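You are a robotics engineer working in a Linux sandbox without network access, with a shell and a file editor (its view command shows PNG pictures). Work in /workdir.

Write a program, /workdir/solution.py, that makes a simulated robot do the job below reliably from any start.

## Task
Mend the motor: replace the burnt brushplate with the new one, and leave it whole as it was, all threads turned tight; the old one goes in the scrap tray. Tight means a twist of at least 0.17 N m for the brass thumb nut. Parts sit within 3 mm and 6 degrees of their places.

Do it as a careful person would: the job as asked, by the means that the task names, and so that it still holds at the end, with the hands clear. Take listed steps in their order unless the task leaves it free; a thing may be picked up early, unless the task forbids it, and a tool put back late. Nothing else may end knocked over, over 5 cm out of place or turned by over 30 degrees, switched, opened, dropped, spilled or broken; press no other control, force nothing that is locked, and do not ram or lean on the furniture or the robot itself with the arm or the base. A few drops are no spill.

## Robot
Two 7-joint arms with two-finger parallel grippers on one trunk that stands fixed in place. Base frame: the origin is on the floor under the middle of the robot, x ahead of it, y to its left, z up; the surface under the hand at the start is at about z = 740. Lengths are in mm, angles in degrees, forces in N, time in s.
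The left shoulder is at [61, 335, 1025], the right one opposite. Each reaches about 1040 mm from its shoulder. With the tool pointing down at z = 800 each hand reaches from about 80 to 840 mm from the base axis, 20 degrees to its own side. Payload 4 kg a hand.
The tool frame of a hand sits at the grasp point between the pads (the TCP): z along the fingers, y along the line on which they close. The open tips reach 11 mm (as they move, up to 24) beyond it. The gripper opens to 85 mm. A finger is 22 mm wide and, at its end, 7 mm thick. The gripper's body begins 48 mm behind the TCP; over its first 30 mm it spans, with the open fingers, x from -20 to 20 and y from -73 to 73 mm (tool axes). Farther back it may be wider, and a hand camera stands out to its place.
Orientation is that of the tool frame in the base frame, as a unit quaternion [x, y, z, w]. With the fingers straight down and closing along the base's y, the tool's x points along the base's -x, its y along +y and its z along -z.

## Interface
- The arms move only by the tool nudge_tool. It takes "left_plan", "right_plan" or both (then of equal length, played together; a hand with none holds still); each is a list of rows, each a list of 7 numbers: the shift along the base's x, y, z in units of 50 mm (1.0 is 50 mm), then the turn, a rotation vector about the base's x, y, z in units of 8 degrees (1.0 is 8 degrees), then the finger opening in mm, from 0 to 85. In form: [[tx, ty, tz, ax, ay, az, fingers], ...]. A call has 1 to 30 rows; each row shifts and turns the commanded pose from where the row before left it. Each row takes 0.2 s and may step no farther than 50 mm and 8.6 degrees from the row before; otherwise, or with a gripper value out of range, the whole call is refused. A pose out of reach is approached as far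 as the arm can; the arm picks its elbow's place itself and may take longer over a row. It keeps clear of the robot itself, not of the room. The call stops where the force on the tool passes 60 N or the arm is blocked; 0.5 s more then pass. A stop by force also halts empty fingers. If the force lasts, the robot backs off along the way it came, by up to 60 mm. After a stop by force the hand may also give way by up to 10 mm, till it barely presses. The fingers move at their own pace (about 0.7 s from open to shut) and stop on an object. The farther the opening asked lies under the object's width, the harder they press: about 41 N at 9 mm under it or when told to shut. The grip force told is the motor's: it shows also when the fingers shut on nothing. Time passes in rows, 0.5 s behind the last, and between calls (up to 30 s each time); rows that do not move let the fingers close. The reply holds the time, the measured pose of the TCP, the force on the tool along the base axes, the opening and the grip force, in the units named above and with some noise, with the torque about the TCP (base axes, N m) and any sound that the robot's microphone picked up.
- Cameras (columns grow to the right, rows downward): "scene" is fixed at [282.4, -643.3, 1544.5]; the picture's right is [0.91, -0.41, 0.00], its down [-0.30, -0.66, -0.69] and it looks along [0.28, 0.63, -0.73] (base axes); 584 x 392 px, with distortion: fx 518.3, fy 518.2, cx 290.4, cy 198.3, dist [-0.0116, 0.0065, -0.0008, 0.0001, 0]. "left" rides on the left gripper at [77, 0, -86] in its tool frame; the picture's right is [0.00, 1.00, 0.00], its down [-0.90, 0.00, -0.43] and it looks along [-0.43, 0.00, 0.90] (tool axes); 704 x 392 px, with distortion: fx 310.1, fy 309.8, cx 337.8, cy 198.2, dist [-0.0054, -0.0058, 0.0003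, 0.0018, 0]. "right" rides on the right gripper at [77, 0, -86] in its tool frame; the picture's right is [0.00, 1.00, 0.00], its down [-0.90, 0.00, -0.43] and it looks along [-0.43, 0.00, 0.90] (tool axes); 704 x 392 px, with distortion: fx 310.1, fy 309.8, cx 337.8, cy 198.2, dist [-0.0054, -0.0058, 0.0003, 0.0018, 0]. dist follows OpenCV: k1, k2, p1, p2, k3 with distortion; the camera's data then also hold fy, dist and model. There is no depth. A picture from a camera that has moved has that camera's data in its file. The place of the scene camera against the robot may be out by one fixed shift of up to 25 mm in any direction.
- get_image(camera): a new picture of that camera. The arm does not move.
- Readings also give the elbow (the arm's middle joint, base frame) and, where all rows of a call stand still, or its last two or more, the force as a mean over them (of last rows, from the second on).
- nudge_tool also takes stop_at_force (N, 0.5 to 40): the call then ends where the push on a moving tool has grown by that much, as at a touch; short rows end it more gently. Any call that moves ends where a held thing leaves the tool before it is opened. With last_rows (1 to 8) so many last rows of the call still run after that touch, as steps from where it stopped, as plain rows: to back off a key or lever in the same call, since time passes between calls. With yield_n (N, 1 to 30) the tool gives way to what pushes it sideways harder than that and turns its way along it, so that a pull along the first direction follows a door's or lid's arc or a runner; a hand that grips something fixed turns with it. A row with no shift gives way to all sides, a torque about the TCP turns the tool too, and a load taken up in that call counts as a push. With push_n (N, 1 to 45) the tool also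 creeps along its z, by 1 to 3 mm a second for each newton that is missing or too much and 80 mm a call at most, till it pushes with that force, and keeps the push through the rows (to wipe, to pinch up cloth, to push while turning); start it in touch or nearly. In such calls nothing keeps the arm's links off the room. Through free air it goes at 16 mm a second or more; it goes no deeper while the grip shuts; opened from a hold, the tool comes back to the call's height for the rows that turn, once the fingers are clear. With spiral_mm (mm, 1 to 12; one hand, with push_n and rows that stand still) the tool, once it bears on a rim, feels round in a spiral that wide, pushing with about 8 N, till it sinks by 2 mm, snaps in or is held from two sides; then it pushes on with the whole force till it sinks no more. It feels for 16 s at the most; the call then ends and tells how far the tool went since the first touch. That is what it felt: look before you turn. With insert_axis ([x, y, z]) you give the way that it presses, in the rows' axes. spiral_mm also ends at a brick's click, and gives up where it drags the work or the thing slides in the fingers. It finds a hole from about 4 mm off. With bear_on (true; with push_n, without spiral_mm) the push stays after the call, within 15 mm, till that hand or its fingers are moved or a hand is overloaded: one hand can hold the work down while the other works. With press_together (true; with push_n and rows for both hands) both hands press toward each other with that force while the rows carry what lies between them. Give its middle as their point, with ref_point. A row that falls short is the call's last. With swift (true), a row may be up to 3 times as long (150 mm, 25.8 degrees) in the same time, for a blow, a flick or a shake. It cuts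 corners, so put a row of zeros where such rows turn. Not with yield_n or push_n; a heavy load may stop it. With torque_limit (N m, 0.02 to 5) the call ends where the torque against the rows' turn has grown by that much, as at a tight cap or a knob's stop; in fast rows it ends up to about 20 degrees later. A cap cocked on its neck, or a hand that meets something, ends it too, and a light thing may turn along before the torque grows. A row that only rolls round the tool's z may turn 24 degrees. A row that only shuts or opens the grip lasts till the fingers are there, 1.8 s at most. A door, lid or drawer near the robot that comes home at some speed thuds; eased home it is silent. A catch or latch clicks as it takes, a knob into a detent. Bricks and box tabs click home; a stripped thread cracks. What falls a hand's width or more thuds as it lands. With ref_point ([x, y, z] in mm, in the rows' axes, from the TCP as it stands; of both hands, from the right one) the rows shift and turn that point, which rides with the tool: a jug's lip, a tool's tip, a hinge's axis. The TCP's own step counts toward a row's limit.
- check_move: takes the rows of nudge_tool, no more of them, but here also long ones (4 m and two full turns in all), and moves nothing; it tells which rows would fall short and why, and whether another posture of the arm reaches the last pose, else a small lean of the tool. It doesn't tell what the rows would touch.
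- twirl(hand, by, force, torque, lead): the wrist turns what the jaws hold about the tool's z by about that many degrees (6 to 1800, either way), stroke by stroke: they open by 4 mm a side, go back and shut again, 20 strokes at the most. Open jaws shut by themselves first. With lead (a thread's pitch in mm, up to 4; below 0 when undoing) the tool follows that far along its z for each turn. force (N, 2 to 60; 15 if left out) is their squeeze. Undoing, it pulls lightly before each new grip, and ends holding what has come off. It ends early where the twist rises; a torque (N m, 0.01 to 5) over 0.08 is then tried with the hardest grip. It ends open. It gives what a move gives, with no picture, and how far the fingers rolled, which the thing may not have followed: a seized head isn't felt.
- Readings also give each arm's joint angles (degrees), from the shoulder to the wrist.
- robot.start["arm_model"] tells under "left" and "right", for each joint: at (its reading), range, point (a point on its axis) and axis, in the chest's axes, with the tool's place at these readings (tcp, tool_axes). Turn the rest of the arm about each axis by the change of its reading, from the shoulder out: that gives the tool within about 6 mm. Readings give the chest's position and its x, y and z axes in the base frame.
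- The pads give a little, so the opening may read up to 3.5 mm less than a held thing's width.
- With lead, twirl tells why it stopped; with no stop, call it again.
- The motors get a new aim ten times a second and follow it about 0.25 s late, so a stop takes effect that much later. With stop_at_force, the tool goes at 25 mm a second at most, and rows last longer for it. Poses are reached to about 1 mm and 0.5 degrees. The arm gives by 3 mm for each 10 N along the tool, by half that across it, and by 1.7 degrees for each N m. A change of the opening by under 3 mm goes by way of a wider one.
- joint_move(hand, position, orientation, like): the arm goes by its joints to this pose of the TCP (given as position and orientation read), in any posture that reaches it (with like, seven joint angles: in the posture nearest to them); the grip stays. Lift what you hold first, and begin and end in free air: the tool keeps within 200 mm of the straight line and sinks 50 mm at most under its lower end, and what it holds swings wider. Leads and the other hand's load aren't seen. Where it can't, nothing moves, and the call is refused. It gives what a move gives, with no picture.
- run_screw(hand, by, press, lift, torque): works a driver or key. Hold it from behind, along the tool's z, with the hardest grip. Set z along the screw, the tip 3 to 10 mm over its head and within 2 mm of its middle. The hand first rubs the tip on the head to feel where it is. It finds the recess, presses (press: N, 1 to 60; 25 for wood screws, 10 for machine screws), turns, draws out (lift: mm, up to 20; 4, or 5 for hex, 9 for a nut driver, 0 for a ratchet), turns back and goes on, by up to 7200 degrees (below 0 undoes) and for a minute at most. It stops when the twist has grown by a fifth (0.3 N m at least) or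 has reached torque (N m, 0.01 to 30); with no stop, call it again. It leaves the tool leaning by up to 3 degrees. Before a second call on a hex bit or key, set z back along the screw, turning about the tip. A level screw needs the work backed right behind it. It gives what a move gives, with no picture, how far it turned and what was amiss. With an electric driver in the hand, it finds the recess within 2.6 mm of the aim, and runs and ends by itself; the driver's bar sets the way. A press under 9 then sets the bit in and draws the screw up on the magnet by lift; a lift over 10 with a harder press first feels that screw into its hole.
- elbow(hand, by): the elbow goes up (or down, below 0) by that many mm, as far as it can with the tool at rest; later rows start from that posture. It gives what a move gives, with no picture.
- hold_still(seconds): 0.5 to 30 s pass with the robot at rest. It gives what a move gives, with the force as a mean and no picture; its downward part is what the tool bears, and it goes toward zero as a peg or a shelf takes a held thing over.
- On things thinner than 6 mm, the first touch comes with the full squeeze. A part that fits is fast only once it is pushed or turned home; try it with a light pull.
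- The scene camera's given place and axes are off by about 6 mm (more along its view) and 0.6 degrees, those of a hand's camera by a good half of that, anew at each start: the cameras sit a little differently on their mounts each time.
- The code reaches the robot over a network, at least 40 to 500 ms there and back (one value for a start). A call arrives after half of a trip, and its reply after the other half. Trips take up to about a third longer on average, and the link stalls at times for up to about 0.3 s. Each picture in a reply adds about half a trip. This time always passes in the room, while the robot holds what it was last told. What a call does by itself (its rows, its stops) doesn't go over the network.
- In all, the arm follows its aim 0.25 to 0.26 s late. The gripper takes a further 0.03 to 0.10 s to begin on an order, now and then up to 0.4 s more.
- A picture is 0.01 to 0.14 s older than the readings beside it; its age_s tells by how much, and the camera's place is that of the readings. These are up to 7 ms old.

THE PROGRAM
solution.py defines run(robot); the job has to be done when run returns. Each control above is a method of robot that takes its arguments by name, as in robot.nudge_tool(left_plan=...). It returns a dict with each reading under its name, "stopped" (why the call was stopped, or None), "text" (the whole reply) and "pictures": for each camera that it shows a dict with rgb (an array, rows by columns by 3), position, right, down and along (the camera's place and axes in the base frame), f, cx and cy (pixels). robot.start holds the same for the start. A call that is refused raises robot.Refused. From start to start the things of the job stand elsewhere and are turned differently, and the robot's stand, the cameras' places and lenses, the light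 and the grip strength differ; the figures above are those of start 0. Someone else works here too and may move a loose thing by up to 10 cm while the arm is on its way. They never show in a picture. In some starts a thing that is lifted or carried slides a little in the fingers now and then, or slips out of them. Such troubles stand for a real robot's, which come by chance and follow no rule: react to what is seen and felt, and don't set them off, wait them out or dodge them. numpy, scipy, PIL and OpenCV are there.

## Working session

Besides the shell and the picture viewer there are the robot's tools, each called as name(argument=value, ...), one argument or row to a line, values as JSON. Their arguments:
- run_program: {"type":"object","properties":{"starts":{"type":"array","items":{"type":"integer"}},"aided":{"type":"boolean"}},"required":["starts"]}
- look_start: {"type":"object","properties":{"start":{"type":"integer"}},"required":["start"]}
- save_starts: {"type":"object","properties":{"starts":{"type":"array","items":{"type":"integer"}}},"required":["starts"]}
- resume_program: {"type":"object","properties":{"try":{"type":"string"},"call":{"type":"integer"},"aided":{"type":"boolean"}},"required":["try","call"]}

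Start 0 reads:
time: 0.0
left_position: [448.6, 101.1, 1112.9]
left_orientation: [-0.001, 1.0, 0.0, 0.0]
left_wrist_force: [-0.5, 0.2, 1.7]
left_ft_torque: [0.01, 0.01, 0.04]
left_finger_gap: 85.4
left_grip_force: 0.0
left_joint angles: [14.1, 21.0, -25.4, 70.4, 8.8, 90.5, 142.0]
left_elbow: [201.7, 296.8, 1421.1]
right_position: [418.4, -190.9, 1133.0]
right_orientation: [0.0, 1.0, 0.0, 0.0]
right_wrist_force: [-0.8, 0.6, 0.8]
right_ft_torque: [0.01, -0.03, -0.03]
right_finger_gap: 85.4
right_grip_force: 0.0
right_joint angles: [-14.9, 14.5, -48.1, 78.8, 10.7, 91.4, 148.1]
right_elbow: [155.7, -362.5, 1433.5]
chest position: [0.1, -0.1, 1024.8]
chest axes: [[1.0, 0.0004, 0.0], [-0.0004, 1.0, 0.0], [0.0, 0.0, 1.0]]
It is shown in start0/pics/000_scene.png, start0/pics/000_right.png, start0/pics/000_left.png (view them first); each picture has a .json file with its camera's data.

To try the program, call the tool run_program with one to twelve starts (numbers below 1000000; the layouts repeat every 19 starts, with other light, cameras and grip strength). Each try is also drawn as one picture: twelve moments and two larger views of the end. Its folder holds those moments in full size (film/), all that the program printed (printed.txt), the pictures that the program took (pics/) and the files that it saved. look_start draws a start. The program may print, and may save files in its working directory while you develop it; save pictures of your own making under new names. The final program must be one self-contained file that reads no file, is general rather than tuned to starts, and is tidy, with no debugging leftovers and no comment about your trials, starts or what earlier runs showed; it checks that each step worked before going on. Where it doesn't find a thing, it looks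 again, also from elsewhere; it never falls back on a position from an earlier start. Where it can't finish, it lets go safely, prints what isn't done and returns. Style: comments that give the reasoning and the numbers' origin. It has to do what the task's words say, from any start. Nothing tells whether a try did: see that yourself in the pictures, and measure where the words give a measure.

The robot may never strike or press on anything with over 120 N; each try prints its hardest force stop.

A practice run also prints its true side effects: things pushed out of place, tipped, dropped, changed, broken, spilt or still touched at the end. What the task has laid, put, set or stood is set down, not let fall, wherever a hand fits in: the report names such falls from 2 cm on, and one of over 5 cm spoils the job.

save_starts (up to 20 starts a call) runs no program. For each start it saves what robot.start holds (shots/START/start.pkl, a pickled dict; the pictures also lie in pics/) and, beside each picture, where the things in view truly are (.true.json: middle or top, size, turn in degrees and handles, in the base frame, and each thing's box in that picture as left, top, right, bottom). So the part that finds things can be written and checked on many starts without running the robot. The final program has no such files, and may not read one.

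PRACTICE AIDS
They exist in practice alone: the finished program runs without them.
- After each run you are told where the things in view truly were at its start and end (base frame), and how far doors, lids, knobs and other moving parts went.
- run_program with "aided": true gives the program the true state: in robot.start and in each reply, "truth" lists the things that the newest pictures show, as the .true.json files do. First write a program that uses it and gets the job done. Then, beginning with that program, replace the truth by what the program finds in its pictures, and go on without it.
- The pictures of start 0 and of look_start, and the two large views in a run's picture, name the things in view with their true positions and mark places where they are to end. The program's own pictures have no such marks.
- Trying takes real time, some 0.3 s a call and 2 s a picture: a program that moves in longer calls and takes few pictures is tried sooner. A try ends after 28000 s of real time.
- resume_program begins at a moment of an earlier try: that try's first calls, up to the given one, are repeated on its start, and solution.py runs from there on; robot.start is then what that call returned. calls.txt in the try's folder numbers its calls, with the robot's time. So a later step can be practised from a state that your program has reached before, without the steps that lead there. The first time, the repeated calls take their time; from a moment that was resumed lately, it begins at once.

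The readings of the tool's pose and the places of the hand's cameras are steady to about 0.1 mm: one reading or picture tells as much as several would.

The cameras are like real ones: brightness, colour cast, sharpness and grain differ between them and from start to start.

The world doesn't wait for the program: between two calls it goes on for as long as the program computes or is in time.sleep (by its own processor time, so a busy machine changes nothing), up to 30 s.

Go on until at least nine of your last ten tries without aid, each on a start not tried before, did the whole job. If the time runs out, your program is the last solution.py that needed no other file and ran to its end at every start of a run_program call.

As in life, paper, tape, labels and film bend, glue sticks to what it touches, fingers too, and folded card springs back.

```bash
cd /workdir; ls -laR . | head -50; cat start0/pics/*.json; nproc; free -g; python3 -c "import cv2, scipy, numpy; print(cv2.__version__, scipy.__version__, numpy.__version__)"
```

```text
.:
total 16
drwxr-xr-x  4 agent agent 4096 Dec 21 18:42 .
drwxr-xr-x 22 root  root  4096 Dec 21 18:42 ..
drwxr-xr-x  2 agent agent 4096 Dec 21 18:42 pics
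drwxr-xr-x  3 agent agent 4096 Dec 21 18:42 start0

./pics:
total 8
drwxr-xr-x 2 agent agent 4096 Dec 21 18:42 .
drwxr-xr-x 4 agent agent 4096 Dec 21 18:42 ..

./start0:
total 12
drwxr-xr-x 3 agent agent 4096 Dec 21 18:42 .
drwxr-xr-x 4 agent agent 4096 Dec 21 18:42 ..
drwxr-xr-x 2 agent agent 4096 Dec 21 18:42 pics

./start0/pics:
total 904
drwxr-xr-x 2 agent agent   4096 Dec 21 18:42 .
drwxr-xr-x 3 agent agent   4096 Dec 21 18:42 ..
-rw-r--r-- 1 agent agent    272 Jan  1  1970 000_left.json
-rw-r--r-- 1 agent agent 299191 Jan  1  1970 000_left.png
-rw-r--r-- 1 agent agent    273 Jan  1  1970 000_right.json
-rw-r--r-- 1 agent agent 310158 Jan  1  1970 000_right.png
-rw-r--r-- 1 agent agent    275 Jan  1  1970 000_scene.json
-rw-r--r-- 1 agent agent 288937 Jan  1  1970 000_scene.png
{"position": [371.5, 100.3, 1198.1], "right": [-0.0017, 1.0, 0.0003], "down": [0.9029, 0.0014, 0.4301], "along": [0.4301, 0.0011, -0.9029], "f": 310.1, "cx": 337.8, "cy": 198.2, "fy": 309.8, "dist": [-0.0054, -0.0058, 0.0003, 0.0018, 0], "model": "radial", "age_s": 0.078}{"position": [341.8, -193.3, 1219.7], "right": [-0.0015, 1.0, 0.0011], "down": [0.9026, 0.0008, 0.4303], "along": [0.4303, 0.0016, -0.9026], "f": 310.1, "cx": 337.8, "cy": 198.2, "fy": 309.8, "dist": [-0.0054, -0.0058, 0.0003, 0.0018, 0], "model": "radial", "age_s": 0.089}{"position": [282.4, -643.3, 1544.5], "right": [0.9123, -0.4096, 0.0], "down": [-0.2981, -0.6639, -0.6858], "along": [0.2809, 0.6256, -0.7278], "f": 518.3, "cx": 290.4, "cy": 198.3, "fy": 518.2, "dist": [-0.0116, 0.0065, -0.0008, 0.0001, 0], "model": "radial", "age_s": 0.09}2
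               total        used        free      shared  buff/cache   available
Mem:               3           0           3           0           0           3
Swap:              0           0           0
4.12.0 1.16.1 2.3.5
```

View /workdir/start0/pics/000_scene.png

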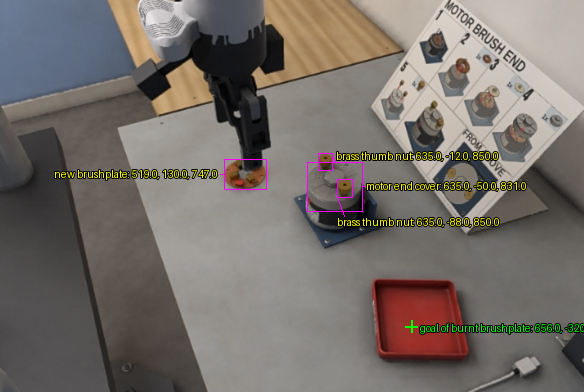

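View /workdir/start0/pics/000_right.png

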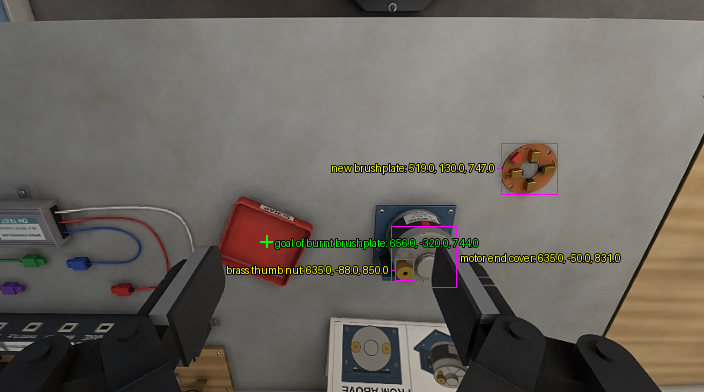

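View /workdir/start0/pics/000_left.png

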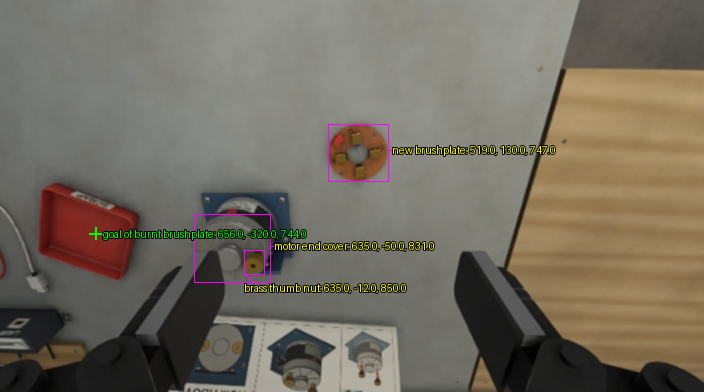

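save_starts(
  starts=[0,1,2,3,4,5,6,7,8,9,10,11,12,13,14,15,16,17,18],
)

```text
shots/0: start.pkl, pics/000_scene.true.json, pics/000_right.true.json, pics/000_left.true.json
shots/1: start.pkl, pics/000_scene.true.json, pics/000_right.true.json, pics/000_left.true.json
shots/2: start.pkl, pics/000_scene.true.json, pics/000_right.true.json, pics/000_left.true.json
shots/3: start.pkl, pics/000_scene.true.json, pics/000_right.true.json, pics/000_left.true.json
shots/4: start.pkl, pics/000_scene.true.json, pics/000_right.true.json, pics/000_left.true.json
shots/5: start.pkl, pics/000_scene.true.json, pics/000_right.true.json, pics/000_left.true.json
shots/6: start.pkl, pics/000_scene.true.json, pics/000_right.true.json, pics/000_left.true.json
shots/7: start.pkl, pics/000_scene.true.json, pics/000_right.true.json, pics/000_left.true.json
shots/8: start.pkl, pics/000_scene.true.json, pics/000_right.true.json, pics/000_left.true.json
shots/9: start.pkl, pics/000_scene.true.json, pics/000_right.true.json, pics/000_left.true.json
shots/10: start.pkl, pics/000_scene.true.json, pics/000_right.true.json, pics/000_left.true.json
shots/11: start.pkl, pics/000_scene.true.json, pics/000_right.true.json, pics/000_left.true.json
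shots/12: start.pkl, pics/000_scene.true.json, pics/000_right.true.json, pics/000_left.true.json
shots/13: start.pkl, pics/000_scene.true.json, pics/000_right.true.json, pics/000_left.true.json
shots/14: start.pkl, pics/000_scene.true.json, pics/000_right.true.json, pics/000_left.true.json
shots/15: start.pkl, pics/000_scene.true.json, pics/000_right.true.json, pics/000_left.true.json
shots/16: start.pkl, pics/000_scene.true.json, pics/000_right.true.json, pics/000_left.true.json
shots/17: start.pkl, pics/000_scene.true.json, pics/000_right.true.json, pics/000_left.true.json
shots/18: start.pkl, pics/000_scene.true.json, pics/000_right.true.json, pics/000_left.true.json
```

```bash
cd /workdir; ls shots/0 shots/0/pics; for c in scene left right; do cat shots/0/pics/000_$c.true.json; echo; done; python3 -c "
import pickle
d=pickle.load(open('shots/0/start.pkl','rb'))
for k,v in d.items():
    if k=='pictures':
        for c,p in v.items():
            print(c,{a:(b.shape if hasattr(b,'shape') and a=='rgb' else b) for a,b in p.items()})
    else: print(k,repr(v))
"
```

```text
shots/0:
pics
start.pkl

shots/0/pics:
000_left.json
000_left.png
000_left.true.json
000_right.json
000_right.png
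000_right.true.json
000_scene.json
000_scene.png
000_scene.true.json
{"time_s": 0.0, "things": [{"name": "new brushplate", "centre": [519.0, 130.0, 747.0], "size": [87.0, 87.0, 15.0], "yaw": -38.0, "tilt": 0, "foot_top_z": [740.0, 755.0], "box": [224, 159, 266, 189]}, {"name": "motor end cover", "centre": [635.0, -50.0, 831.0], "size": [101.0, 101.0, 39.0], "yaw": -90.0, "tilt": 0, "foot_top_z": [812.0, 851.0], "box": [307, 162, 362, 211]}, {"name": "brass thumb nut", "centre": [635.0, -12.0, 850.0], "size": [25.0, 25.0, 26.0], "yaw": -90.0, "tilt": 0, "foot_top_z": [837.0, 863.0], "box": [318, 153, 332, 170]}, {"name": "brass thumb nut", "centre": [635.0, -88.0, 850.0], "size": [25.0, 25.0, 26.0], "yaw": -90.0, "tilt": 0, "foot_top_z": [837.0, 863.0], "box": [337, 179, 352, 197]}, {"name": "scrap tray", "top": [656.0, -320.0, 744.0], "size": [134.0, 134.0], "yaw": -116.0}]}
{"time_s": 0.0, "things": [{"name": "new brushplate", "centre": [519.0, 130.0, 747.0], "size": [87.0, 87.0, 15.0], "yaw": -38.0, "tilt": 0, "foot_top_z": [740.0, 755.0], "box": [328, 124, 388, 181]}, {"name": "motor end cover", "centre": [635.0, -50.0, 831.0], "size": [101.0, 101.0, 39.0], "yaw": -90.0, "tilt": 0, "foot_top_z": [812.0, 851.0], "box": [194, 214, 270, 282]}, {"name": "brass thumb nut", "centre": [635.0, -12.0, 850.0], "size": [25.0, 25.0, 26.0], "yaw": -90.0, "tilt": 0, "foot_top_z": [837.0, 863.0], "box": [244, 250, 264, 274]}, {"name": "brass thumb nut", "centre": [635.0, -88.0, 850.0], "size": [25.0, 25.0, 26.0], "yaw": -90.0, "tilt": 0, "foot_top_z": [837.0, 863.0]}, {"name": "scrap tray", "top": [656.0, -320.0, 744.0], "size": [134.0, 134.0], "yaw": -116.0}]}
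{"time_s": 0.0, "things": [{"name": "new brushplate", "centre": [519.0, 130.0, 747.0], "size": [87.0, 87.0, 15.0], "yaw": -38.0, "tilt": 0, "foot_top_z": [740.0, 755.0], "box": [501, 143, 557, 194]}, {"name": "motor end cover", "centre": [635.0, -50.0, 831.0], "size": [101.0, 101.0, 39.0], "yaw": -90.0, "tilt": 0, "foot_top_z": [812.0, 851.0], "box": [391, 226, 456, 287]}, {"name": "brass thumb nut", "centre": [635.0, -12.0, 850.0], "size": [25.0, 25.0, 26.0], "yaw": -90.0, "tilt": 0, "foot_top_z": [837.0, 863.0]}, {"name": "brass thumb nut", "centre": [635.0, -88.0, 850.0], "size": [25.0, 25.0, 26.0], "yaw": -90.0, "tilt": 0, "foot_top_z": [837.0, 863.0], "box": [395, 259, 413, 280]}, {"name": "scrap tray", "top": [656.0, -320.0, 744.0], "size": [134.0, 134.0], "yaw": -116.0}]}
stopped None
text 'time: 0.0\nleft_position: [448.6, 101.1, 1112.9]\nleft_orientation: [-0.001, 1.0, 0.0, 0.0]\nleft_wrist_force: [-0.5, 0.2, 1.7]\nleft_ft_torque: [0.01, 0.01, 0.04]\nleft_finger_gap: 85.4\nleft_grip_force: 0.0\nleft_joint angles: [14.1, 21.0, -25.4, 70.4, 8.8, 90.5, 142.0]\nleft_elbow: [201.7, 296.8, 1421.1]\nright_position: [418.4, -190.9, 1133.0]\nright_orientation: [0.0, 1.0, 0.0, 0.0]\nright_wrist_force: [-0.8, 0.6, 0.8]\nright_ft_torque: [0.01, -0.03, -0.03]\nright_finger_gap: 85.4\nright_grip_force: 0.0\nright_joint angles: [-14.9, 14.5, -48.1, 78.8, 10.7, 91.4, 148.1]\nright_elbow: [155.7, -362.5, 1433.5]\nchest position: [0.1, -0.1, 1024.8]\nchest axes: [[1.0, 0.0004, 0.0], [-0.0004, 1.0, 0.0], [0.0, 0.0, 1.0]]'
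time 0.0
left_position [448.6, 101.1, 1112.9]
left_orientation [-0.001, 1.0, 0.0, 0.0]
left_wrist_force [-0.5, 0.2, 1.7]
left_ft_torque [0.01, 0.01, 0.04]
left_finger_gap 85.4
left_grip_force 0.0
left_joint angles [14.1, 21.0, -25.4, 70.4, 8.8, 90.5, 142.0]
left_elbow [201.7, 296.8, 1421.1]
right_position [418.4, -190.9, 1133.0]
right_orientation [0.0, 1.0, 0.0, 0.0]
right_wrist_force [-0.8, 0.6, 0.8]
right_ft_torque [0.01, -0.03, -0.03]
right_finger_gap 85.4
right_grip_force 0.0
right_joint angles [-14.9, 14.5, -48.1, 78.8, 10.7, 91.4, 148.1]
right_elbow [155.7, -362.5, 1433.5]
chest position [0.1, -0.1, 1024.8]
chest axes [[1.0, 0.0004, 0.0], [-0.0004, 1.0, 0.0], [0.0, 0.0, 1.0]]
scene {'position': array([ 282.4, -643.3, 1544.5]), 'right': array([ 0.9123, -0.4096,  0.    ]), 'down': array([-0.2981, -0.6639, -0.6858]), 'along': array([ 0.2809,  0.6256, -0.7278]), 'f': 518.3, 'cx': 290.4, 'cy': 198.3, 'fy': 518.2, 'dist': array([-0.0116,  0.0065, -0.0008,  0.0001,  0.    ]), 'model': 'radial', 'age_s': 0.09, 'rgb': (392, 584, 3)}
right {'position': array([ 341.8, -193.3, 1219.7]), 'right': array([-0.0015,  1.    ,  0.0011]), 'down': array([9.026e-01, 8.000e-04, 4.303e-01]), 'along': array([ 0.4303,  0.0016, -0.9026]), 'f': 310.1, 'cx': 337.8, 'cy': 198.2, 'fy': 309.8, 'dist': array([-0.0054, -0.0058,  0.0003,  0.0018,  0.    ]), 'model': 'radial', 'age_s': 0.089, 'rgb': (392, 704, 3)}
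left {'position': array([ 371.5,  100.3, 1198.1]), 'right': array([-1.7e-03,  1.0e+00,  3.0e-04]), 'down': array([0.9029, 0.0014, 0.4301]), 'along': array([ 0.4301,  0.0011, -0.9029]), 'f': 310.1, 'cx': 337.8, 'cy': 198.2, 'fy': 309.8, 'dist': array([-0.0054, -0.0058,  0.0003,  0.0018,  0.    ]), 'model': 'radial', 'age_s': 0.078, 'rgb': (392, 704, 3)}
arm_model {'left': {'at': [14.15, 20.97, -25.43, 70.4, 8.84, 90.5, 141.96], 'range': [[-175.0, 175.0], [-126.0, 126.0], [-175.0, 175.0], [2.0, 145.0], [-175.0, 175.0], [-117.0, 117.0], [-175.0, 175.0]], 'point': [[60.0, 330.0, -128.4], [61.3, 335.2, 0.0], [135.9, 323.0, 196.4], [205.0, 299.6, 393.9], [365.4, 166.3, 396.7], [448.7, 101.0, 397.6], [448.6, 100.8, 230.1]], 'axis': [[0.0, 0.0, -1.0], [0.2444, 0.9697, 0.0], [0.347, -0.0875, 0.9338], [0.6095, 0.7778, -0.1537], [0.7879, -0.6157, 0.0087], [0.6157, 0.788, 0.0], [0.0001, 0.0, -1.0]], 'slides': [False, False, False, False, False, False, False], 'tcp': [448.6, 100.8, 88.1], 'tool_axes': [[-1.0, -0.0005, -0.0001], [-0.0005, 1.0, 0.0], [0.0001, 0.0, -1.0]]}, 'right': {'at': [-14.94, 14.45, -48.09, 78.79, 10.7, 91.39, 148.05], 'range': [[-175.0, 175.0], [-126.0, 126.0], [-175.0, 175.0], [2.0, 145.0], [-175.0, 175.0], [-117.0, 117.0], [-175.0, 175.0]], 'point': [[60.0, -330.0, -128.4], [58.6, -335.2, 0.0], [107.7, -354.9, 203.7], [155.1, -363.1, 408.6], [328.5, -247.5, 415.0], [418.3, -191.3, 417.6], [418.2, -191.1, 250.1]], 'axis': [[0.0, 0.0, 1.0], [0.2578, 0.9662, 0.0], [-0.2411, 0.0643, -0.9684], [-0.5241, 0.8311, 0.1857], [-0.8481, -0.5293, -0.0247], [-0.5295, 0.8483, 0.0002], [-0.0003, -0.0004, 1.0]], 'slides': [False, False, False, False, False, False, False], 'tcp': [418.3, -191.0, 108.1], 'tool_axes': [[-1.0, -0.0004, -0.0003], [-0.0004, 1.0, 0.0005], [0.0003, 0.0004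, -1.0]]}}
```

```bash
cd /workdir; python3 -c "
import json,pickle
for s in range(19):
    d=pickle.load(open(f'shots/{s}/start.pkl','rb'))
    seen={}
    for c in ['scene','left','right']:
        t=json.load(open(f'shots/{s}/pics/000_{c}.true.json'))
        L=t if isinstance(t,list) else t.get('things',t)
        for o in L:
            seen.setdefault(json.dumps({k:v for k,v in o.items() if k!='box'}),[]).append(c)
    print(s,d['left_position'],d['right_position'],d['pictures']['scene']['position'])
    for k,v in seen.items(): print('   ',k,v)
"
```

```text
0 [448.6, 101.1, 1112.9] [418.4, -190.9, 1133.0] [ 282.4 -643.3 1544.5]
    {"name": "new brushplate", "centre": [519.0, 130.0, 747.0], "size": [87.0, 87.0, 15.0], "yaw": -38.0, "tilt": 0, "foot_top_z": [740.0, 755.0]} ['scene', 'left', 'right']
    {"name": "motor end cover", "centre": [635.0, -50.0, 831.0], "size": [101.0, 101.0, 39.0], "yaw": -90.0, "tilt": 0, "foot_top_z": [812.0, 851.0]} ['scene', 'left', 'right']
    {"name": "brass thumb nut", "centre": [635.0, -12.0, 850.0], "size": [25.0, 25.0, 26.0], "yaw": -90.0, "tilt": 0, "foot_top_z": [837.0, 863.0]} ['scene', 'left', 'right']
    {"name": "brass thumb nut", "centre": [635.0, -88.0, 850.0], "size": [25.0, 25.0, 26.0], "yaw": -90.0, "tilt": 0, "foot_top_z": [837.0, 863.0]} ['scene', 'left', 'right']
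    {"name": "scrap tray", "top": [656.0, -320.0, 744.0], "size": [134.0, 134.0], "yaw": -116.0} ['scene', 'left', 'right']
1 [426.0, 173.1, 1071.1] [502.3, -207.4, 1047.9] [  56.9  822.8 1534. ]
    {"name": "new brushplate", "centre": [534.0, 190.0, 747.0], "size": [87.0, 87.0, 15.0], "yaw": -143.0, "tilt": 0, "foot_top_z": [740.0, 755.0]} ['scene', 'left', 'right']
    {"name": "motor end cover", "centre": [585.0, 0.0, 831.0], "size": [101.0, 101.0, 39.0], "yaw": -90.0, "tilt": 0, "foot_top_z": [812.0, 851.0]} ['scene', 'left', 'right']
    {"name": "brass thumb nut", "centre": [585.0, 38.0, 850.0], "size": [25.0, 25.0, 26.0], "yaw": -90.0, "tilt": 0, "foot_top_z": [837.0, 863.0]} ['scene', 'left', 'right']
    {"name": "brass thumb nut", "centre": [585.0, -38.0, 850.0], "size": [25.0, 25.0, 26.0], "yaw": -90.0, "tilt": 0, "foot_top_z": [837.0, 863.0]} ['scene', 'left', 'right']
    {"name": "scrap tray", "top": [563.0, -226.0, 744.0], "size": [134.0, 134.0], "yaw": -90.0} ['scene', 'left', 'right']
    {"name": "scrap tray", "centre": [563.0, -226.0, 752.0], "size": [140.0, 140.0, 25.0], "yaw": -90.0, "tilt": 0, "foot_top_z": [740.0, 765.0]} ['scene', 'left', 'right']
    {"name": "white loom lead", "centre": [574.0, -476.0, 744.0], "corners": [[540.0, -624.0, 754.0], [540.0, -624.0, 754.0], [692.0, -410.0, 748.0], [582.0, -407.0, 742.0]], "top_z": 754.0} ['scene', 'left', 'right']
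    {"name": "white loom plug", "centre": [719.0, -410.0, 748.0], "size": [21.0, 16.0, 38.0], "yaw": -90.0, "tilt": 90, "foot_top_z": [740.0, 756.0]} ['scene', 'left', 'right']
    {"name": "red loom lead", "centre": [620.0, -511.0, 744.0], "corners": [[563.0, -501.0, 742.0], [560.0, -624.0, 754.0], [718.0, -540.0, 748.0], [682.0, -467.0, 742.0]], "top_z": 754.0} ['scene', 'left', 'right']
2 [393.6, 237.5, 1103.1] [525.9, -136.9, 1032.8] [ 495.4  587.6 1475.6]
    {"name": "new brushplate", "centre": [591.0, 251.0, 747.0], "size": [87.0, 87.0, 15.0], "yaw": 69.0, "tilt": 0, "foot_top_z": [740.0, 755.0]} ['scene', 'left', 'right']
    {"name": "motor end cover", "centre": [635.0, 50.0, 831.0], "size": [101.0, 101.0, 39.0], "yaw": -90.0, "tilt": 0, "foot_top_z": [812.0, 851.0]} ['scene', 'left', 'right']
    {"name": "brass thumb nut", "centre": [635.0, 88.0, 850.0], "size": [25.0, 25.0, 26.0], "yaw": -90.0, "tilt": 0, "foot_top_z": [837.0, 863.0]} ['scene', 'left', 'right']
    {"name": "brass thumb nut", "centre": [635.0, 12.0, 850.0], "size": [25.0, 25.0, 26.0], "yaw": -90.0, "tilt": 0, "foot_top_z": [837.0, 863.0]} ['scene', 'left', 'right']
    {"name": "scrap tray", "top": [624.0, -188.0, 744.0], "size": [134.0, 134.0], "yaw": -89.0} ['scene', 'left', 'right']
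    {"name": "scrap tray", "centre": [624.0, -188.0, 752.0], "size": [140.0, 140.0, 25.0], "yaw": -89.0, "tilt": 0, "foot_top_z": [740.0, 765.0]} ['scene', 'left', 'right']
    {"name": "white loom lead", "centre": [623.0, -426.0, 744.0], "corners": [[590.0, -574.0, 754.0], [590.0, -574.0, 754.0], [742.0, -360.0, 748.0], [632.0, -358.0, 742.0]], "top_z": 754.0} ['scene', 'left', 'right']
    {"name": "white loom plug", "centre": [769.0, -360.0, 748.0], "size": [21.0, 16.0, 38.0], "yaw": -90.0, "tilt": 90, "foot_top_z": [740.0, 756.0]} ['scene', 'left', 'right']
3 [448.0, 104.0, 1083.1] [529.2, -370.2, 1035.1] [ 356.1  727.9 1746.6]
    {"name": "new brushplate", "centre": [430.0, 82.0, 747.0], "size": [87.0, 87.0, 15.0], "yaw": -2.0, "tilt": 0, "foot_top_z": [740.0, 755.0]} ['scene', 'left', 'right']
    {"name": "motor end cover", "centre": [585.0, -50.0, 831.0], "size": [101.0, 101.0, 39.0], "yaw": -90.0, "tilt": 0, "foot_top_z": [812.0, 851.0]} ['scene', 'left', 'right']
    {"name": "brass thumb nut", "centre": [585.0, -12.0, 850.0], "size": [25.0, 25.0, 26.0], "yaw": -90.0, "tilt": 0, "foot_top_z": [837.0, 863.0]} ['scene', 'left', 'right']
    {"name": "brass thumb nut", "centre": [585.0, -88.0, 850.0], "size": [25.0, 25.0, 26.0], "yaw": -90.0, "tilt": 0, "foot_top_z": [837.0, 863.0]} ['scene', 'left', 'right']
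    {"name": "scrap tray", "top": [513.0, -309.0, 744.0], "size": [134.0, 134.0], "yaw": -74.0} ['scene', 'left', 'right']
    {"name": "scrap tray", "centre": [513.0, -309.0, 752.0], "size": [140.0, 140.0, 25.0], "yaw": -74.0, "tilt": 0, "foot_top_z": [740.0, 765.0]} ['scene', 'left', 'right']
    {"name": "white loom lead", "centre": [574.0, -526.0, 744.0], "corners": [[540.0, -674.0, 754.0], [540.0, -674.0, 754.0], [692.0, -460.0, 748.0], [582.0, -457.0, 742.0]], "top_z": 754.0} ['scene', 'left', 'right']
    {"name": "white loom plug", "centre": [719.0, -460.0, 748.0], "size": [21.0, 16.0, 38.0], "yaw": -90.0, "tilt": 90, "foot_top_z": [740.0, 756.0]} ['scene', 'left', 'right']
    {"name": "red loom lead", "centre": [620.0, -561.0, 744.0], "corners": [[563.0, -551.0, 742.0], [560.0, -674.0, 754.0], [718.0, -590.0, 748.0], [682.0, -517.0, 742.0]], "top_z": 754.0} ['scene', 'left', 'right']
    {"name": "blue loom lead", "centre": [615.0, -604.0, 744.0], "corners": [[595.0, -564.0, 742.0], [580.0, -674.0, 754.0], [654.0, -655.0, 748.0], [643.0, -568.0, 742.0]], "top_z": 755.0} ['scene', 'left', 'right']
    {"name": "red loom plug", "centre": [718.0, -617.0, 748.0], "size": [21.0, 16.0, 38.0], "yaw": -180.0, "tilt": 90, "foot_top_z": [740.0, 756.0]} ['scene', 'left', 'right']
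    {"name": "blue loom plug", "centre": [654.0, -682.0, 748.0], "size": [21.0, 16.0, 38.0], "yaw": -180.0, "tilt": 90, "foot_top_z": [740.0, 756.0]} ['scene', 'left', 'right']
4 [468.2, 276.1, 1087.5] [440.0, -133.1, 1073.6] [ 357.5  676.6 1440.3]
    {"name": "new brushplate", "centre": [607.0, 261.0, 747.0], "size": [87.0, 87.0, 15.0], "yaw": 163.0, "tilt": 0, "foot_top_z": [740.0, 755.0]} ['scene', 'left', 'right']
    {"name": "motor end cover", "centre": [635.0, 100.0, 831.0], "size": [101.0, 101.0, 39.0], "yaw": -90.0, "tilt": 0, "foot_top_z": [812.0, 851.0]} ['scene', 'left', 'right']
    {"name": "brass thumb nut", "centre": [635.0, 138.0, 850.0], "size": [25.0, 25.0, 26.0], "yaw": -90.0, "tilt": 0, "foot_top_z": [837.0, 863.0]} ['scene', 'left', 'right']
    {"name": "brass thumb nut", "centre": [635.0, 62.0, 850.0], "size": [25.0, 25.0, 26.0], "yaw": -90.0, "tilt": 0, "foot_top_z": [837.0, 863.0]} ['scene', 'left', 'right']
    {"name": "scrap tray", "top": [719.0, -152.0, 744.0], "size": [134.0, 134.0], "yaw": -111.0} ['scene', 'left', 'right']
    {"name": "scrap tray", "centre": [719.0, -152.0, 752.0], "size": [140.0, 140.0, 25.0], "yaw": -111.0, "tilt": 0, "foot_top_z": [740.0, 765.0]} ['scene', 'left', 'right']
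    {"name": "white loom lead", "centre": [624.0, -376.0, 744.0], "corners": [[590.0, -524.0, 754.0], [590.0, -524.0, 754.0], [742.0, -310.0, 748.0], [632.0, -307.0, 742.0]], "top_z": 754.0} ['scene', 'left', 'right']
5 [447.4, 105.4, 1065.1] [422.1, -182.0, 1109.1] [ 541.4  590.3 1437.9]
    {"name": "new brushplate", "centre": [534.0, 171.0, 747.0], "size": [87.0, 87.0, 15.0], "yaw": -150.0, "tilt": 0, "foot_top_z": [740.0, 755.0]} ['scene', 'left', 'right']
    {"name": "motor end cover", "centre": [635.0, -50.0, 831.0], "size": [101.0, 101.0, 39.0], "yaw": -90.0, "tilt": 0, "foot_top_z": [812.0, 851.0]} ['scene', 'left', 'right']
    {"name": "brass thumb nut", "centre": [635.0, -12.0, 850.0], "size": [25.0, 25.0, 26.0], "yaw": -90.0, "tilt": 0, "foot_top_z": [837.0, 863.0]} ['scene', 'left', 'right']
    {"name": "brass thumb nut", "centre": [635.0, -88.0, 850.0], "size": [25.0, 25.0, 26.0], "yaw": -90.0, "tilt": 0, "foot_top_z": [837.0, 863.0]} ['scene', 'left', 'right']
    {"name": "scrap tray", "top": [649.0, -314.0, 744.0], "size": [134.0, 134.0], "yaw": -55.0} ['scene', 'left', 'right']
    {"name": "scrap tray", "centre": [649.0, -314.0, 752.0], "size": [140.0, 140.0, 25.0], "yaw": -55.0, "tilt": 0, "foot_top_z": [740.0, 765.0]} ['scene', 'left', 'right']
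6 [425.6, 174.4, 1065.5] [477.1, -260.7, 1038.1] [ 231.9  -18.2 1701.1]
    {"name": "new brushplate", "centre": [527.0, 149.0, 747.0], "size": [87.0, 87.0, 15.0], "yaw": -72.0, "tilt": 0, "foot_top_z": [740.0, 755.0]} ['scene', 'left', 'right']
    {"name": "motor end cover", "centre": [585.0, 0.0, 831.0], "size": [101.0, 101.0, 39.0], "yaw": -90.0, "tilt": 0, "foot_top_z": [812.0, 851.0]} ['scene', 'left', 'right']
    {"name": "brass thumb nut", "centre": [585.0, 38.0, 850.0], "size": [25.0, 25.0, 26.0], "yaw": -90.0, "tilt": 0, "foot_top_z": [837.0, 863.0]} ['scene', 'left', 'right']
    {"name": "brass thumb nut", "centre": [585.0, -38.0, 850.0], "size": [25.0, 25.0, 26.0], "yaw": -90.0, "tilt": 0, "foot_top_z": [837.0, 863.0]} ['scene', 'left', 'right']
    {"name": "scrap tray", "top": [551.0, -255.0, 744.0], "size": [134.0, 134.0], "yaw": -94.0} ['scene', 'left', 'right']
    {"name": "scrap tray", "centre": [551.0, -255.0, 752.0], "size": [140.0, 140.0, 25.0], "yaw": -94.0, "tilt": 0, "foot_top_z": [740.0, 765.0]} ['scene', 'left', 'right']
    {"name": "white loom lead", "centre": [574.0, -476.0, 744.0], "corners": [[540.0, -624.0, 754.0], [540.0, -624.0, 754.0], [692.0, -410.0, 748.0], [582.0, -407.0, 742.0]], "top_z": 754.0} ['scene', 'left', 'right']
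    {"name": "white loom plug", "centre": [719.0, -410.0, 748.0], "size": [21.0, 16.0, 38.0], "yaw": -90.0, "tilt": 90, "foot_top_z": [740.0, 756.0]} ['scene', 'left', 'right']
    {"name": "red loom lead", "centre": [620.0, -511.0, 744.0], "corners": [[563.0, -501.0, 742.0], [560.0, -624.0, 754.0], [718.0, -540.0, 748.0], [682.0, -467.0, 742.0]], "top_z": 754.0} ['scene', 'left', 'right']
    {"name": "blue loom lead", "centre": [615.0, -554.0, 744.0], "corners": [[595.0, -514.0, 742.0], [580.0, -624.0, 754.0], [654.0, -605.0, 748.0], [643.0, -518.0, 742.0]], "top_z": 755.0} ['scene', 'left', 'right']
7 [435.7, 147.1, 1117.5] [507.7, -279.7, 1043.6] [ 419.6  512.3 1445.6]
    {"name": "new brushplate", "centre": [683.0, 158.0, 747.0], "size": [87.0, 87.0, 15.0], "yaw": -41.0, "tilt": 0, "foot_top_z": [740.0, 755.0]} ['scene', 'left', 'right']
    {"name": "motor end cover", "centre": [585.0, -50.0, 831.0], "size": [101.0, 101.0, 39.0], "yaw": -90.0, "tilt": 0, "foot_top_z": [812.0, 851.0]} ['scene', 'left', 'right']
    {"name": "brass thumb nut", "centre": [585.0, -12.0, 850.0], "size": [25.0, 25.0, 26.0], "yaw": -90.0, "tilt": 0, "foot_top_z": [837.0, 863.0]} ['scene', 'left', 'right']
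    {"name": "brass thumb nut", "centre": [585.0, -88.0, 850.0], "size": [25.0, 25.0, 26.0], "yaw": -90.0, "tilt": 0, "foot_top_z": [837.0, 863.0]} ['scene', 'left', 'right']
    {"name": "scrap tray", "top": [517.0, -299.0, 744.0], "size": [134.0, 134.0], "yaw": -91.0} ['scene', 'left', 'right']
    {"name": "scrap tray", "centre": [517.0, -299.0, 752.0], "size": [140.0, 140.0, 25.0], "yaw": -91.0, "tilt": 0, "foot_top_z": [740.0, 765.0]} ['scene', 'left', 'right']
    {"name": "white loom lead", "centre": [574.0, -526.0, 744.0], "corners": [[540.0, -674.0, 754.0], [540.0, -674.0, 754.0], [692.0, -460.0, 748.0], [582.0, -457.0, 742.0]], "top_z": 754.0} ['scene', 'left', 'right']
    {"name": "white loom plug", "centre": [719.0, -460.0, 748.0], "size": [21.0, 16.0, 38.0], "yaw": -90.0, "tilt": 90, "foot_top_z": [740.0, 756.0]} ['scene', 'left', 'right']
    {"name": "red loom lead", "centre": [620.0, -561.0, 744.0], "corners": [[563.0, -551.0, 742.0], [560.0, -674.0, 754.0], [718.0, -590.0, 748.0], [682.0, -517.0, 742.0]], "top_z": 754.0} ['scene', 'left', 'right']
8 [440.4, 132.5, 1085.9] [492.4, -230.0, 1064.6] [ 199.7  695.2 1694.8]
    {"name": "new brushplate", "centre": [537.0, 55.0, 747.0], "size": [87.0, 87.0, 15.0], "yaw": 58.0, "tilt": 0, "foot_top_z": [740.0, 755.0]} ['scene', 'left', 'right']
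    {"name": "motor end cover", "centre": [685.0, -50.0, 831.0], "size": [101.0, 101.0, 39.0], "yaw": -90.0, "tilt": 0, "foot_top_z": [812.0, 851.0]} ['scene', 'left', 'right']
    {"name": "brass thumb nut", "centre": [685.0, -12.0, 850.0], "size": [25.0, 25.0, 26.0], "yaw": -90.0, "tilt": 0, "foot_top_z": [837.0, 863.0]} ['scene', 'left', 'right']
    {"name": "brass thumb nut", "centre": [685.0, -88.0, 850.0], "size": [25.0, 25.0, 26.0], "yaw": -90.0, "tilt": 0, "foot_top_z": [837.0, 863.0]} ['scene', 'left', 'right']
    {"name": "scrap tray", "top": [664.0, -315.0, 744.0], "size": [134.0, 134.0], "yaw": -106.0} ['scene', 'left', 'right']
    {"name": "scrap tray", "centre": [664.0, -315.0, 752.0], "size": [140.0, 140.0, 25.0], "yaw": -106.0, "tilt": 0, "foot_top_z": [740.0, 765.0]} ['scene', 'left', 'right']
9 [408.4, 211.3, 1096.9] [421.9, -183.2, 1079.4] [ 353.5 -435.4 1558.2]
    {"name": "new brushplate", "centre": [692.0, 136.0, 747.0], "size": [87.0, 87.0, 15.0], "yaw": 91.0, "tilt": 0, "foot_top_z": [740.0, 755.0]} ['scene', 'left', 'right']
    {"name": "motor end cover", "centre": [635.0, 0.0, 831.0], "size": [101.0, 101.0, 39.0], "yaw": -90.0, "tilt": 0, "foot_top_z": [812.0, 851.0]} ['scene', 'left', 'right']
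    {"name": "brass thumb nut", "centre": [635.0, 38.0, 850.0], "size": [25.0, 25.0, 26.0], "yaw": -90.0, "tilt": 0, "foot_top_z": [837.0, 863.0]} ['scene', 'left', 'right']
    {"name": "brass thumb nut", "centre": [635.0, -38.0, 850.0], "size": [25.0, 25.0, 26.0], "yaw": -90.0, "tilt": 0, "foot_top_z": [837.0, 863.0]} ['scene', 'left', 'right']
    {"name": "scrap tray", "top": [638.0, -198.0, 744.0], "size": [134.0, 134.0], "yaw": -104.0} ['scene', 'left', 'right']
    {"name": "scrap tray", "centre": [638.0, -198.0, 752.0], "size": [140.0, 140.0, 25.0], "yaw": -104.0, "tilt": 0, "foot_top_z": [740.0, 765.0]} ['scene', 'left', 'right']
10 [482.6, 340.6, 1064.0] [366.5, -85.0, 1136.9] [ 317.1  -10.8 1668.3]
    {"name": "new brushplate", "centre": [616.0, 258.0, 747.0], "size": [87.0, 87.0, 15.0], "yaw": 59.0, "tilt": 0, "foot_top_z": [740.0, 755.0]} ['scene', 'left', 'right']
    {"name": "motor end cover", "centre": [535.0, 100.0, 831.0], "size": [101.0, 101.0, 39.0], "yaw": -90.0, "tilt": 0, "foot_top_z": [812.0, 851.0]} ['scene', 'left', 'right']
    {"name": "brass thumb nut", "centre": [535.0, 138.0, 850.0], "size": [25.0, 25.0, 26.0], "yaw": -90.0, "tilt": 0, "foot_top_z": [837.0, 863.0]} ['scene', 'left', 'right']
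    {"name": "brass thumb nut", "centre": [535.0, 62.0, 850.0], "size": [25.0, 25.0, 26.0], "yaw": -90.0, "tilt": 0, "foot_top_z": [837.0, 863.0]} ['scene', 'left', 'right']
    {"name": "scrap tray", "top": [589.0, -69.0, 744.0], "size": [134.0, 134.0], "yaw": -86.0} ['scene', 'left', 'right']
11 [426.0, 173.6, 1112.5] [419.0, -189.9, 1101.9] [ 342.6  632.6 1458.1]
    {"name": "new brushplate", "centre": [509.0, 250.0, 747.0], "size": [87.0, 87.0, 15.0], "yaw": 97.0, "tilt": 0, "foot_top_z": [740.0, 755.0]} ['scene', 'left', 'right']
    {"name": "motor end cover", "centre": [535.0, 0.0, 831.0], "size": [101.0, 101.0, 39.0], "yaw": -90.0, "tilt": 0, "foot_top_z": [812.0, 851.0]} ['scene', 'left', 'right']
    {"name": "brass thumb nut", "centre": [535.0, 38.0, 850.0], "size": [25.0, 25.0, 26.0], "yaw": -90.0, "tilt": 0, "foot_top_z": [837.0, 863.0]} ['scene', 'left', 'right']
    {"name": "brass thumb nut", "centre": [535.0, -38.0, 850.0], "size": [25.0, 25.0, 26.0], "yaw": -90.0, "tilt": 0, "foot_top_z": [837.0, 863.0]} ['scene', 'left', 'right']
    {"name": "scrap tray", "top": [617.0, -192.0, 744.0], "size": [134.0, 134.0], "yaw": -83.0} ['scene', 'left', 'right']
    {"name": "scrap tray", "centre": [617.0, -192.0, 752.0], "size": [140.0, 140.0, 25.0], "yaw": -83.0, "tilt": 0, "foot_top_z": [740.0, 765.0]} ['scene', 'left', 'right']
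12 [445.0, 115.2, 1103.2] [466.8, -278.4, 1077.5] [ 188.4  576.8 1349.7]
    {"name": "new brushplate", "centre": [541.0, 184.0, 747.0], "size": [87.0, 87.0, 15.0], "yaw": -58.0, "tilt": 0, "foot_top_z": [740.0, 755.0]} ['scene', 'left', 'right']
    {"name": "motor end cover", "centre": [585.0, -50.0, 831.0], "size": [101.0, 101.0, 39.0], "yaw": -90.0, "tilt": 0, "foot_top_z": [812.0, 851.0]} ['scene', 'left', 'right']
    {"name": "brass thumb nut", "centre": [585.0, -12.0, 850.0], "size": [25.0, 25.0, 26.0], "yaw": -90.0, "tilt": 0, "foot_top_z": [837.0, 863.0]} ['scene', 'left', 'right']
    {"name": "brass thumb nut", "centre": [585.0, -88.0, 850.0], "size": [25.0, 25.0, 26.0], "yaw": -90.0, "tilt": 0, "foot_top_z": [837.0, 863.0]} ['scene', 'left', 'right']
    {"name": "scrap tray", "top": [499.0, -209.0, 744.0], "size": [134.0, 134.0], "yaw": -98.0} ['scene', 'left', 'right']
    {"name": "scrap tray", "centre": [499.0, -209.0, 752.0], "size": [140.0, 140.0, 25.0], "yaw": -98.0, "tilt": 0, "foot_top_z": [740.0, 765.0]} ['scene', 'left', 'right']
    {"name": "white loom lead", "centre": [574.0, -526.0, 744.0], "corners": [[540.0, -674.0, 754.0], [540.0, -674.0, 754.0], [692.0, -460.0, 748.0], [582.0, -457.0, 742.0]], "top_z": 754.0} ['scene', 'left', 'right']
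13 [429.7, 163.5, 1075.7] [426.7, -170.7, 1129.6] [ 269.  -601.5 1512. ]
    {"name": "new brushplate", "centre": [425.0, 50.0, 747.0], "size": [87.0, 87.0, 15.0], "yaw": -16.0, "tilt": 0, "foot_top_z": [740.0, 755.0]} ['scene', 'left', 'right']
    {"name": "motor end cover", "centre": [585.0, 0.0, 831.0], "size": [101.0, 101.0, 39.0], "yaw": -90.0, "tilt": 0, "foot_top_z": [812.0, 851.0]} ['scene', 'left', 'right']
    {"name": "brass thumb nut", "centre": [585.0, 38.0, 850.0], "size": [25.0, 25.0, 26.0], "yaw": -90.0, "tilt": 0, "foot_top_z": [837.0, 863.0]} ['scene', 'left', 'right']
    {"name": "brass thumb nut", "centre": [585.0, -38.0, 850.0], "size": [25.0, 25.0, 26.0], "yaw": -90.0, "tilt": 0, "foot_top_z": [837.0, 863.0]} ['scene', 'left', 'right']
    {"name": "scrap tray", "top": [635.0, -210.0, 744.0], "size": [134.0, 134.0], "yaw": -67.0} ['scene', 'left', 'right']
    {"name": "scrap tray", "centre": [635.0, -210.0, 752.0], "size": [140.0, 140.0, 25.0], "yaw": -67.0, "tilt": 0, "foot_top_z": [740.0, 765.0]} ['scene', 'left', 'right']
14 [428.4, 167.1, 1122.7] [494.5, -225.4, 1029.1] [ 234.3 -124.6 1764.3]
    {"name": "new brushplate", "centre": [441.0, 114.0, 747.0], "size": [87.0, 87.0, 15.0], "yaw": 163.0, "tilt": 0, "foot_top_z": [740.0, 755.0]} ['scene', 'left', 'right']
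    {"name": "motor end cover", "centre": [535.0, -50.0, 831.0], "size": [101.0, 101.0, 39.0], "yaw": -90.0, "tilt": 0, "foot_top_z": [812.0, 851.0]} ['scene', 'left', 'right']
    {"name": "brass thumb nut", "centre": [535.0, -12.0, 850.0], "size": [25.0, 25.0, 26.0], "yaw": -90.0, "tilt": 0, "foot_top_z": [837.0, 863.0]} ['scene', 'left', 'right']
    {"name": "brass thumb nut", "centre": [535.0, -88.0, 850.0], "size": [25.0, 25.0, 26.0], "yaw": -90.0, "tilt": 0, "foot_top_z": [837.0, 863.0]} ['scene', 'left', 'right']
    {"name": "scrap tray", "top": [608.0, -300.0, 744.0], "size": [134.0, 134.0], "yaw": -86.0} ['scene', 'left', 'right']
    {"name": "scrap tray", "centre": [608.0, -300.0, 752.0], "size": [140.0, 140.0, 25.0], "yaw": -86.0, "tilt": 0, "foot_top_z": [740.0, 765.0]} ['scene', 'left', 'right']
    {"name": "white loom plug", "centre": [669.0, -460.0, 748.0], "size": [21.0, 16.0, 38.0], "yaw": -90.0, "tilt": 90, "foot_top_z": [740.0, 756.0]} ['scene', 'left', 'right']
    {"name": "white loom lead", "centre": [524.0, -526.0, 744.0], "corners": [[490.0, -674.0, 754.0], [490.0, -674.0, 754.0], [642.0, -460.0, 748.0], [532.0, -458.0, 742.0]], "top_z": 754.0} ['scene', 'left', 'right']
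    {"name": "motor leaflet", "centre": [757.0, 49.0, 873.0], "size": [420.0, 193.0, 265.0], "yaw": -89.0, "tilt": 0, "foot_top_z": [740.0, 1005.0]} ['scene', 'left', 'right']
    {"name": "red loom lead", "centre": [570.0, -561.0, 744.0], "corners": [[513.0, -551.0, 742.0], [510.0, -674.0, 754.0], [668.0, -590.0, 748.0], [632.0, -517.0, 742.0]], "top_z": 754.0} ['scene', 'left', 'right']
15 [404.8, 218.0, 1107.4] [445.6, -113.3, 1126.7] [  64.9  555.3 1492.6]
    {"name": "new brushplate", "centre": [425.0, 198.0, 747.0], "size": [87.0, 87.0, 15.0], "yaw": 116.0, "tilt": 0, "foot_top_z": [740.0, 755.0]} ['scene', 'left', 'right']
    {"name": "motor end cover", "centre": [535.0, 50.0, 831.0], "size": [101.0, 101.0, 39.0], "yaw": -90.0, "tilt": 0, "foot_top_z": [812.0, 851.0]} ['scene', 'left', 'right']
    {"name": "brass thumb nut", "centre": [535.0, 88.0, 850.0], "size": [25.0, 25.0, 26.0], "yaw": -90.0, "tilt": 0, "foot_top_z": [837.0, 863.0]} ['scene', 'left', 'right']
    {"name": "brass thumb nut", "centre": [535.0, 12.0, 850.0], "size": [25.0, 25.0, 26.0], "yaw": -90.0, "tilt": 0, "foot_top_z": [837.0, 863.0]} ['scene', 'left', 'right']
    {"name": "scrap tray", "top": [683.0, -179.0, 744.0], "size": [134.0, 134.0], "yaw": -84.0} ['scene', 'left', 'right']
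    {"name": "motor leaflet", "centre": [745.0, 138.0, 873.0], "size": [420.0, 193.0, 265.0], "yaw": -94.0, "tilt": 0, "foot_top_z": [740.0, 1005.0]} ['scene', 'left', 'right']
16 [430.0, 163.5, 1089.1] [415.6, -197.1, 1129.6] [ 400.7  431.1 1630.4]
    {"name": "new brushplate", "centre": [541.0, 167.0, 747.0], "size": [87.0, 87.0, 15.0], "yaw": -116.0, "tilt": 0, "foot_top_z": [740.0, 755.0]} ['scene', 'left', 'right']
    {"name": "motor end cover", "centre": [685.0, -50.0, 831.0], "size": [101.0, 101.0, 39.0], "yaw": -90.0, "tilt": 0, "foot_top_z": [812.0, 851.0]} ['scene', 'left', 'right']
    {"name": "brass thumb nut", "centre": [685.0, -12.0, 850.0], "size": [25.0, 25.0, 26.0], "yaw": -90.0, "tilt": 0, "foot_top_z": [837.0, 863.0]} ['scene', 'left', 'right']
    {"name": "brass thumb nut", "centre": [685.0, -88.0, 850.0], "size": [25.0, 25.0, 26.0], "yaw": -90.0, "tilt": 0, "foot_top_z": [837.0, 863.0]} ['scene', 'left', 'right']
    {"name": "scrap tray", "top": [658.0, -313.0, 744.0], "size": [134.0, 134.0], "yaw": -107.0} ['scene', 'left', 'right']
17 [430.2, 162.0, 1083.1] [435.9, -146.4, 1126.4] [ 159.8 -939.3 1530.1]
    {"name": "new brushplate", "centre": [658.0, 203.0, 747.0], "size": [87.0, 87.0, 15.0], "yaw": -120.0, "tilt": 0, "foot_top_z": [740.0, 755.0]} ['scene', 'left', 'right']
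    {"name": "motor end cover", "centre": [585.0, 0.0, 831.0], "size": [101.0, 101.0, 39.0], "yaw": -90.0, "tilt": 0, "foot_top_z": [812.0, 851.0]} ['scene', 'left', 'right']
    {"name": "brass thumb nut", "centre": [585.0, 38.0, 850.0], "size": [25.0, 25.0, 26.0], "yaw": -90.0, "tilt": 0, "foot_top_z": [837.0, 863.0]} ['scene', 'left', 'right']
    {"name": "brass thumb nut", "centre": [585.0, -38.0, 850.0], "size": [25.0, 25.0, 26.0], "yaw": -90.0, "tilt": 0, "foot_top_z": [837.0, 863.0]} ['scene', 'left', 'right']
    {"name": "scrap tray", "top": [551.0, -255.0, 744.0], "size": [134.0, 134.0], "yaw": -55.0} ['scene', 'left', 'right']
    {"name": "scrap tray", "centre": [551.0, -255.0, 752.0], "size": [140.0, 140.0, 25.0], "yaw": -55.0, "tilt": 0, "foot_top_z": [740.0, 765.0]} ['scene', 'left', 'right']
18 [430.4, 161.6, 1132.7] [392.0, -240.9, 1120.2] [ 351.6 -611.3 1541.1]
    {"name": "new brushplate", "centre": [563.0, 96.0, 747.0], "size": [87.0, 87.0, 15.0], "yaw": 73.0, "tilt": 0, "foot_top_z": [740.0, 755.0]} ['scene', 'left', 'right']
    {"name": "motor end cover", "centre": [585.0, -50.0, 831.0], "size": [101.0, 101.0, 39.0], "yaw": -90.0, "tilt": 0, "foot_top_z": [812.0, 851.0]} ['scene', 'left', 'right']
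    {"name": "brass thumb nut", "centre": [585.0, -12.0, 850.0], "size": [25.0, 25.0, 26.0], "yaw": -90.0, "tilt": 0, "foot_top_z": [837.0, 863.0]} ['scene', 'left', 'right']
    {"name": "brass thumb nut", "centre": [585.0, -88.0, 850.0], "size": [25.0, 25.0, 26.0], "yaw": -90.0, "tilt": 0, "foot_top_z": [837.0, 863.0]} ['scene', 'left', 'right']
    {"name": "scrap tray", "top": [620.0, -313.0, 744.0], "size": [134.0, 134.0], "yaw": -91.0} ['scene', 'left', 'right']
    {"name": "scrap tray", "centre": [620.0, -313.0, 752.0], "size": [140.0, 140.0, 25.0], "yaw": -91.0, "tilt": 0, "foot_top_z": [740.0, 765.0]} ['scene', 'left', 'right']
```

```bash
cd /workdir; mkdir -p v; python3 -c "
import cv2,numpy as np
for c in ['scene','left','right']:
    ims=[cv2.imread(f'shots/{s}/pics/000_{c}.png') for s in range(19)]
    print(c,[i.shape[:2] for i in ims])
    ims=[cv2.resize(i,(528,294)) for i in ims]
    for k,i in enumerate(ims): cv2.putText(i,str(k),(5,25),0,0.9,(0,255,255),2)
    ims.append(ims[0]*0)
    M=np.vstack([np.hstack(ims[r*4:r*4+4]) for r in range(5)])
    cv2.imwrite(f'v/all_{c}.png',M)
"
```

```text
scene [(392, 584), (392, 584), (392, 584), (392, 584), (392, 584), (392, 584), (392, 584), (392, 584), (392, 584), (392, 584), (392, 584), (392, 584), (392, 584), (392, 584), (392, 584), (392, 584), (392, 584), (392, 584), (392, 584)]
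left [(392, 704), (392, 704), (392, 704), (392, 704), (392, 704), (392, 704), (392, 704), (392, 704), (392, 704), (392, 704), (392, 704), (392, 704), (392, 704), (392, 704), (392, 704), (392, 704), (392, 704), (392, 704), (392, 704)]
right [(392, 704), (392, 704), (392, 704), (392, 704), (392, 704), (392, 704), (392, 704), (392, 704), (392, 704), (392, 704), (392, 704), (392, 704), (392, 704), (392, 704), (392, 704), (392, 704), (392, 704), (392, 704), (392, 704)]
```

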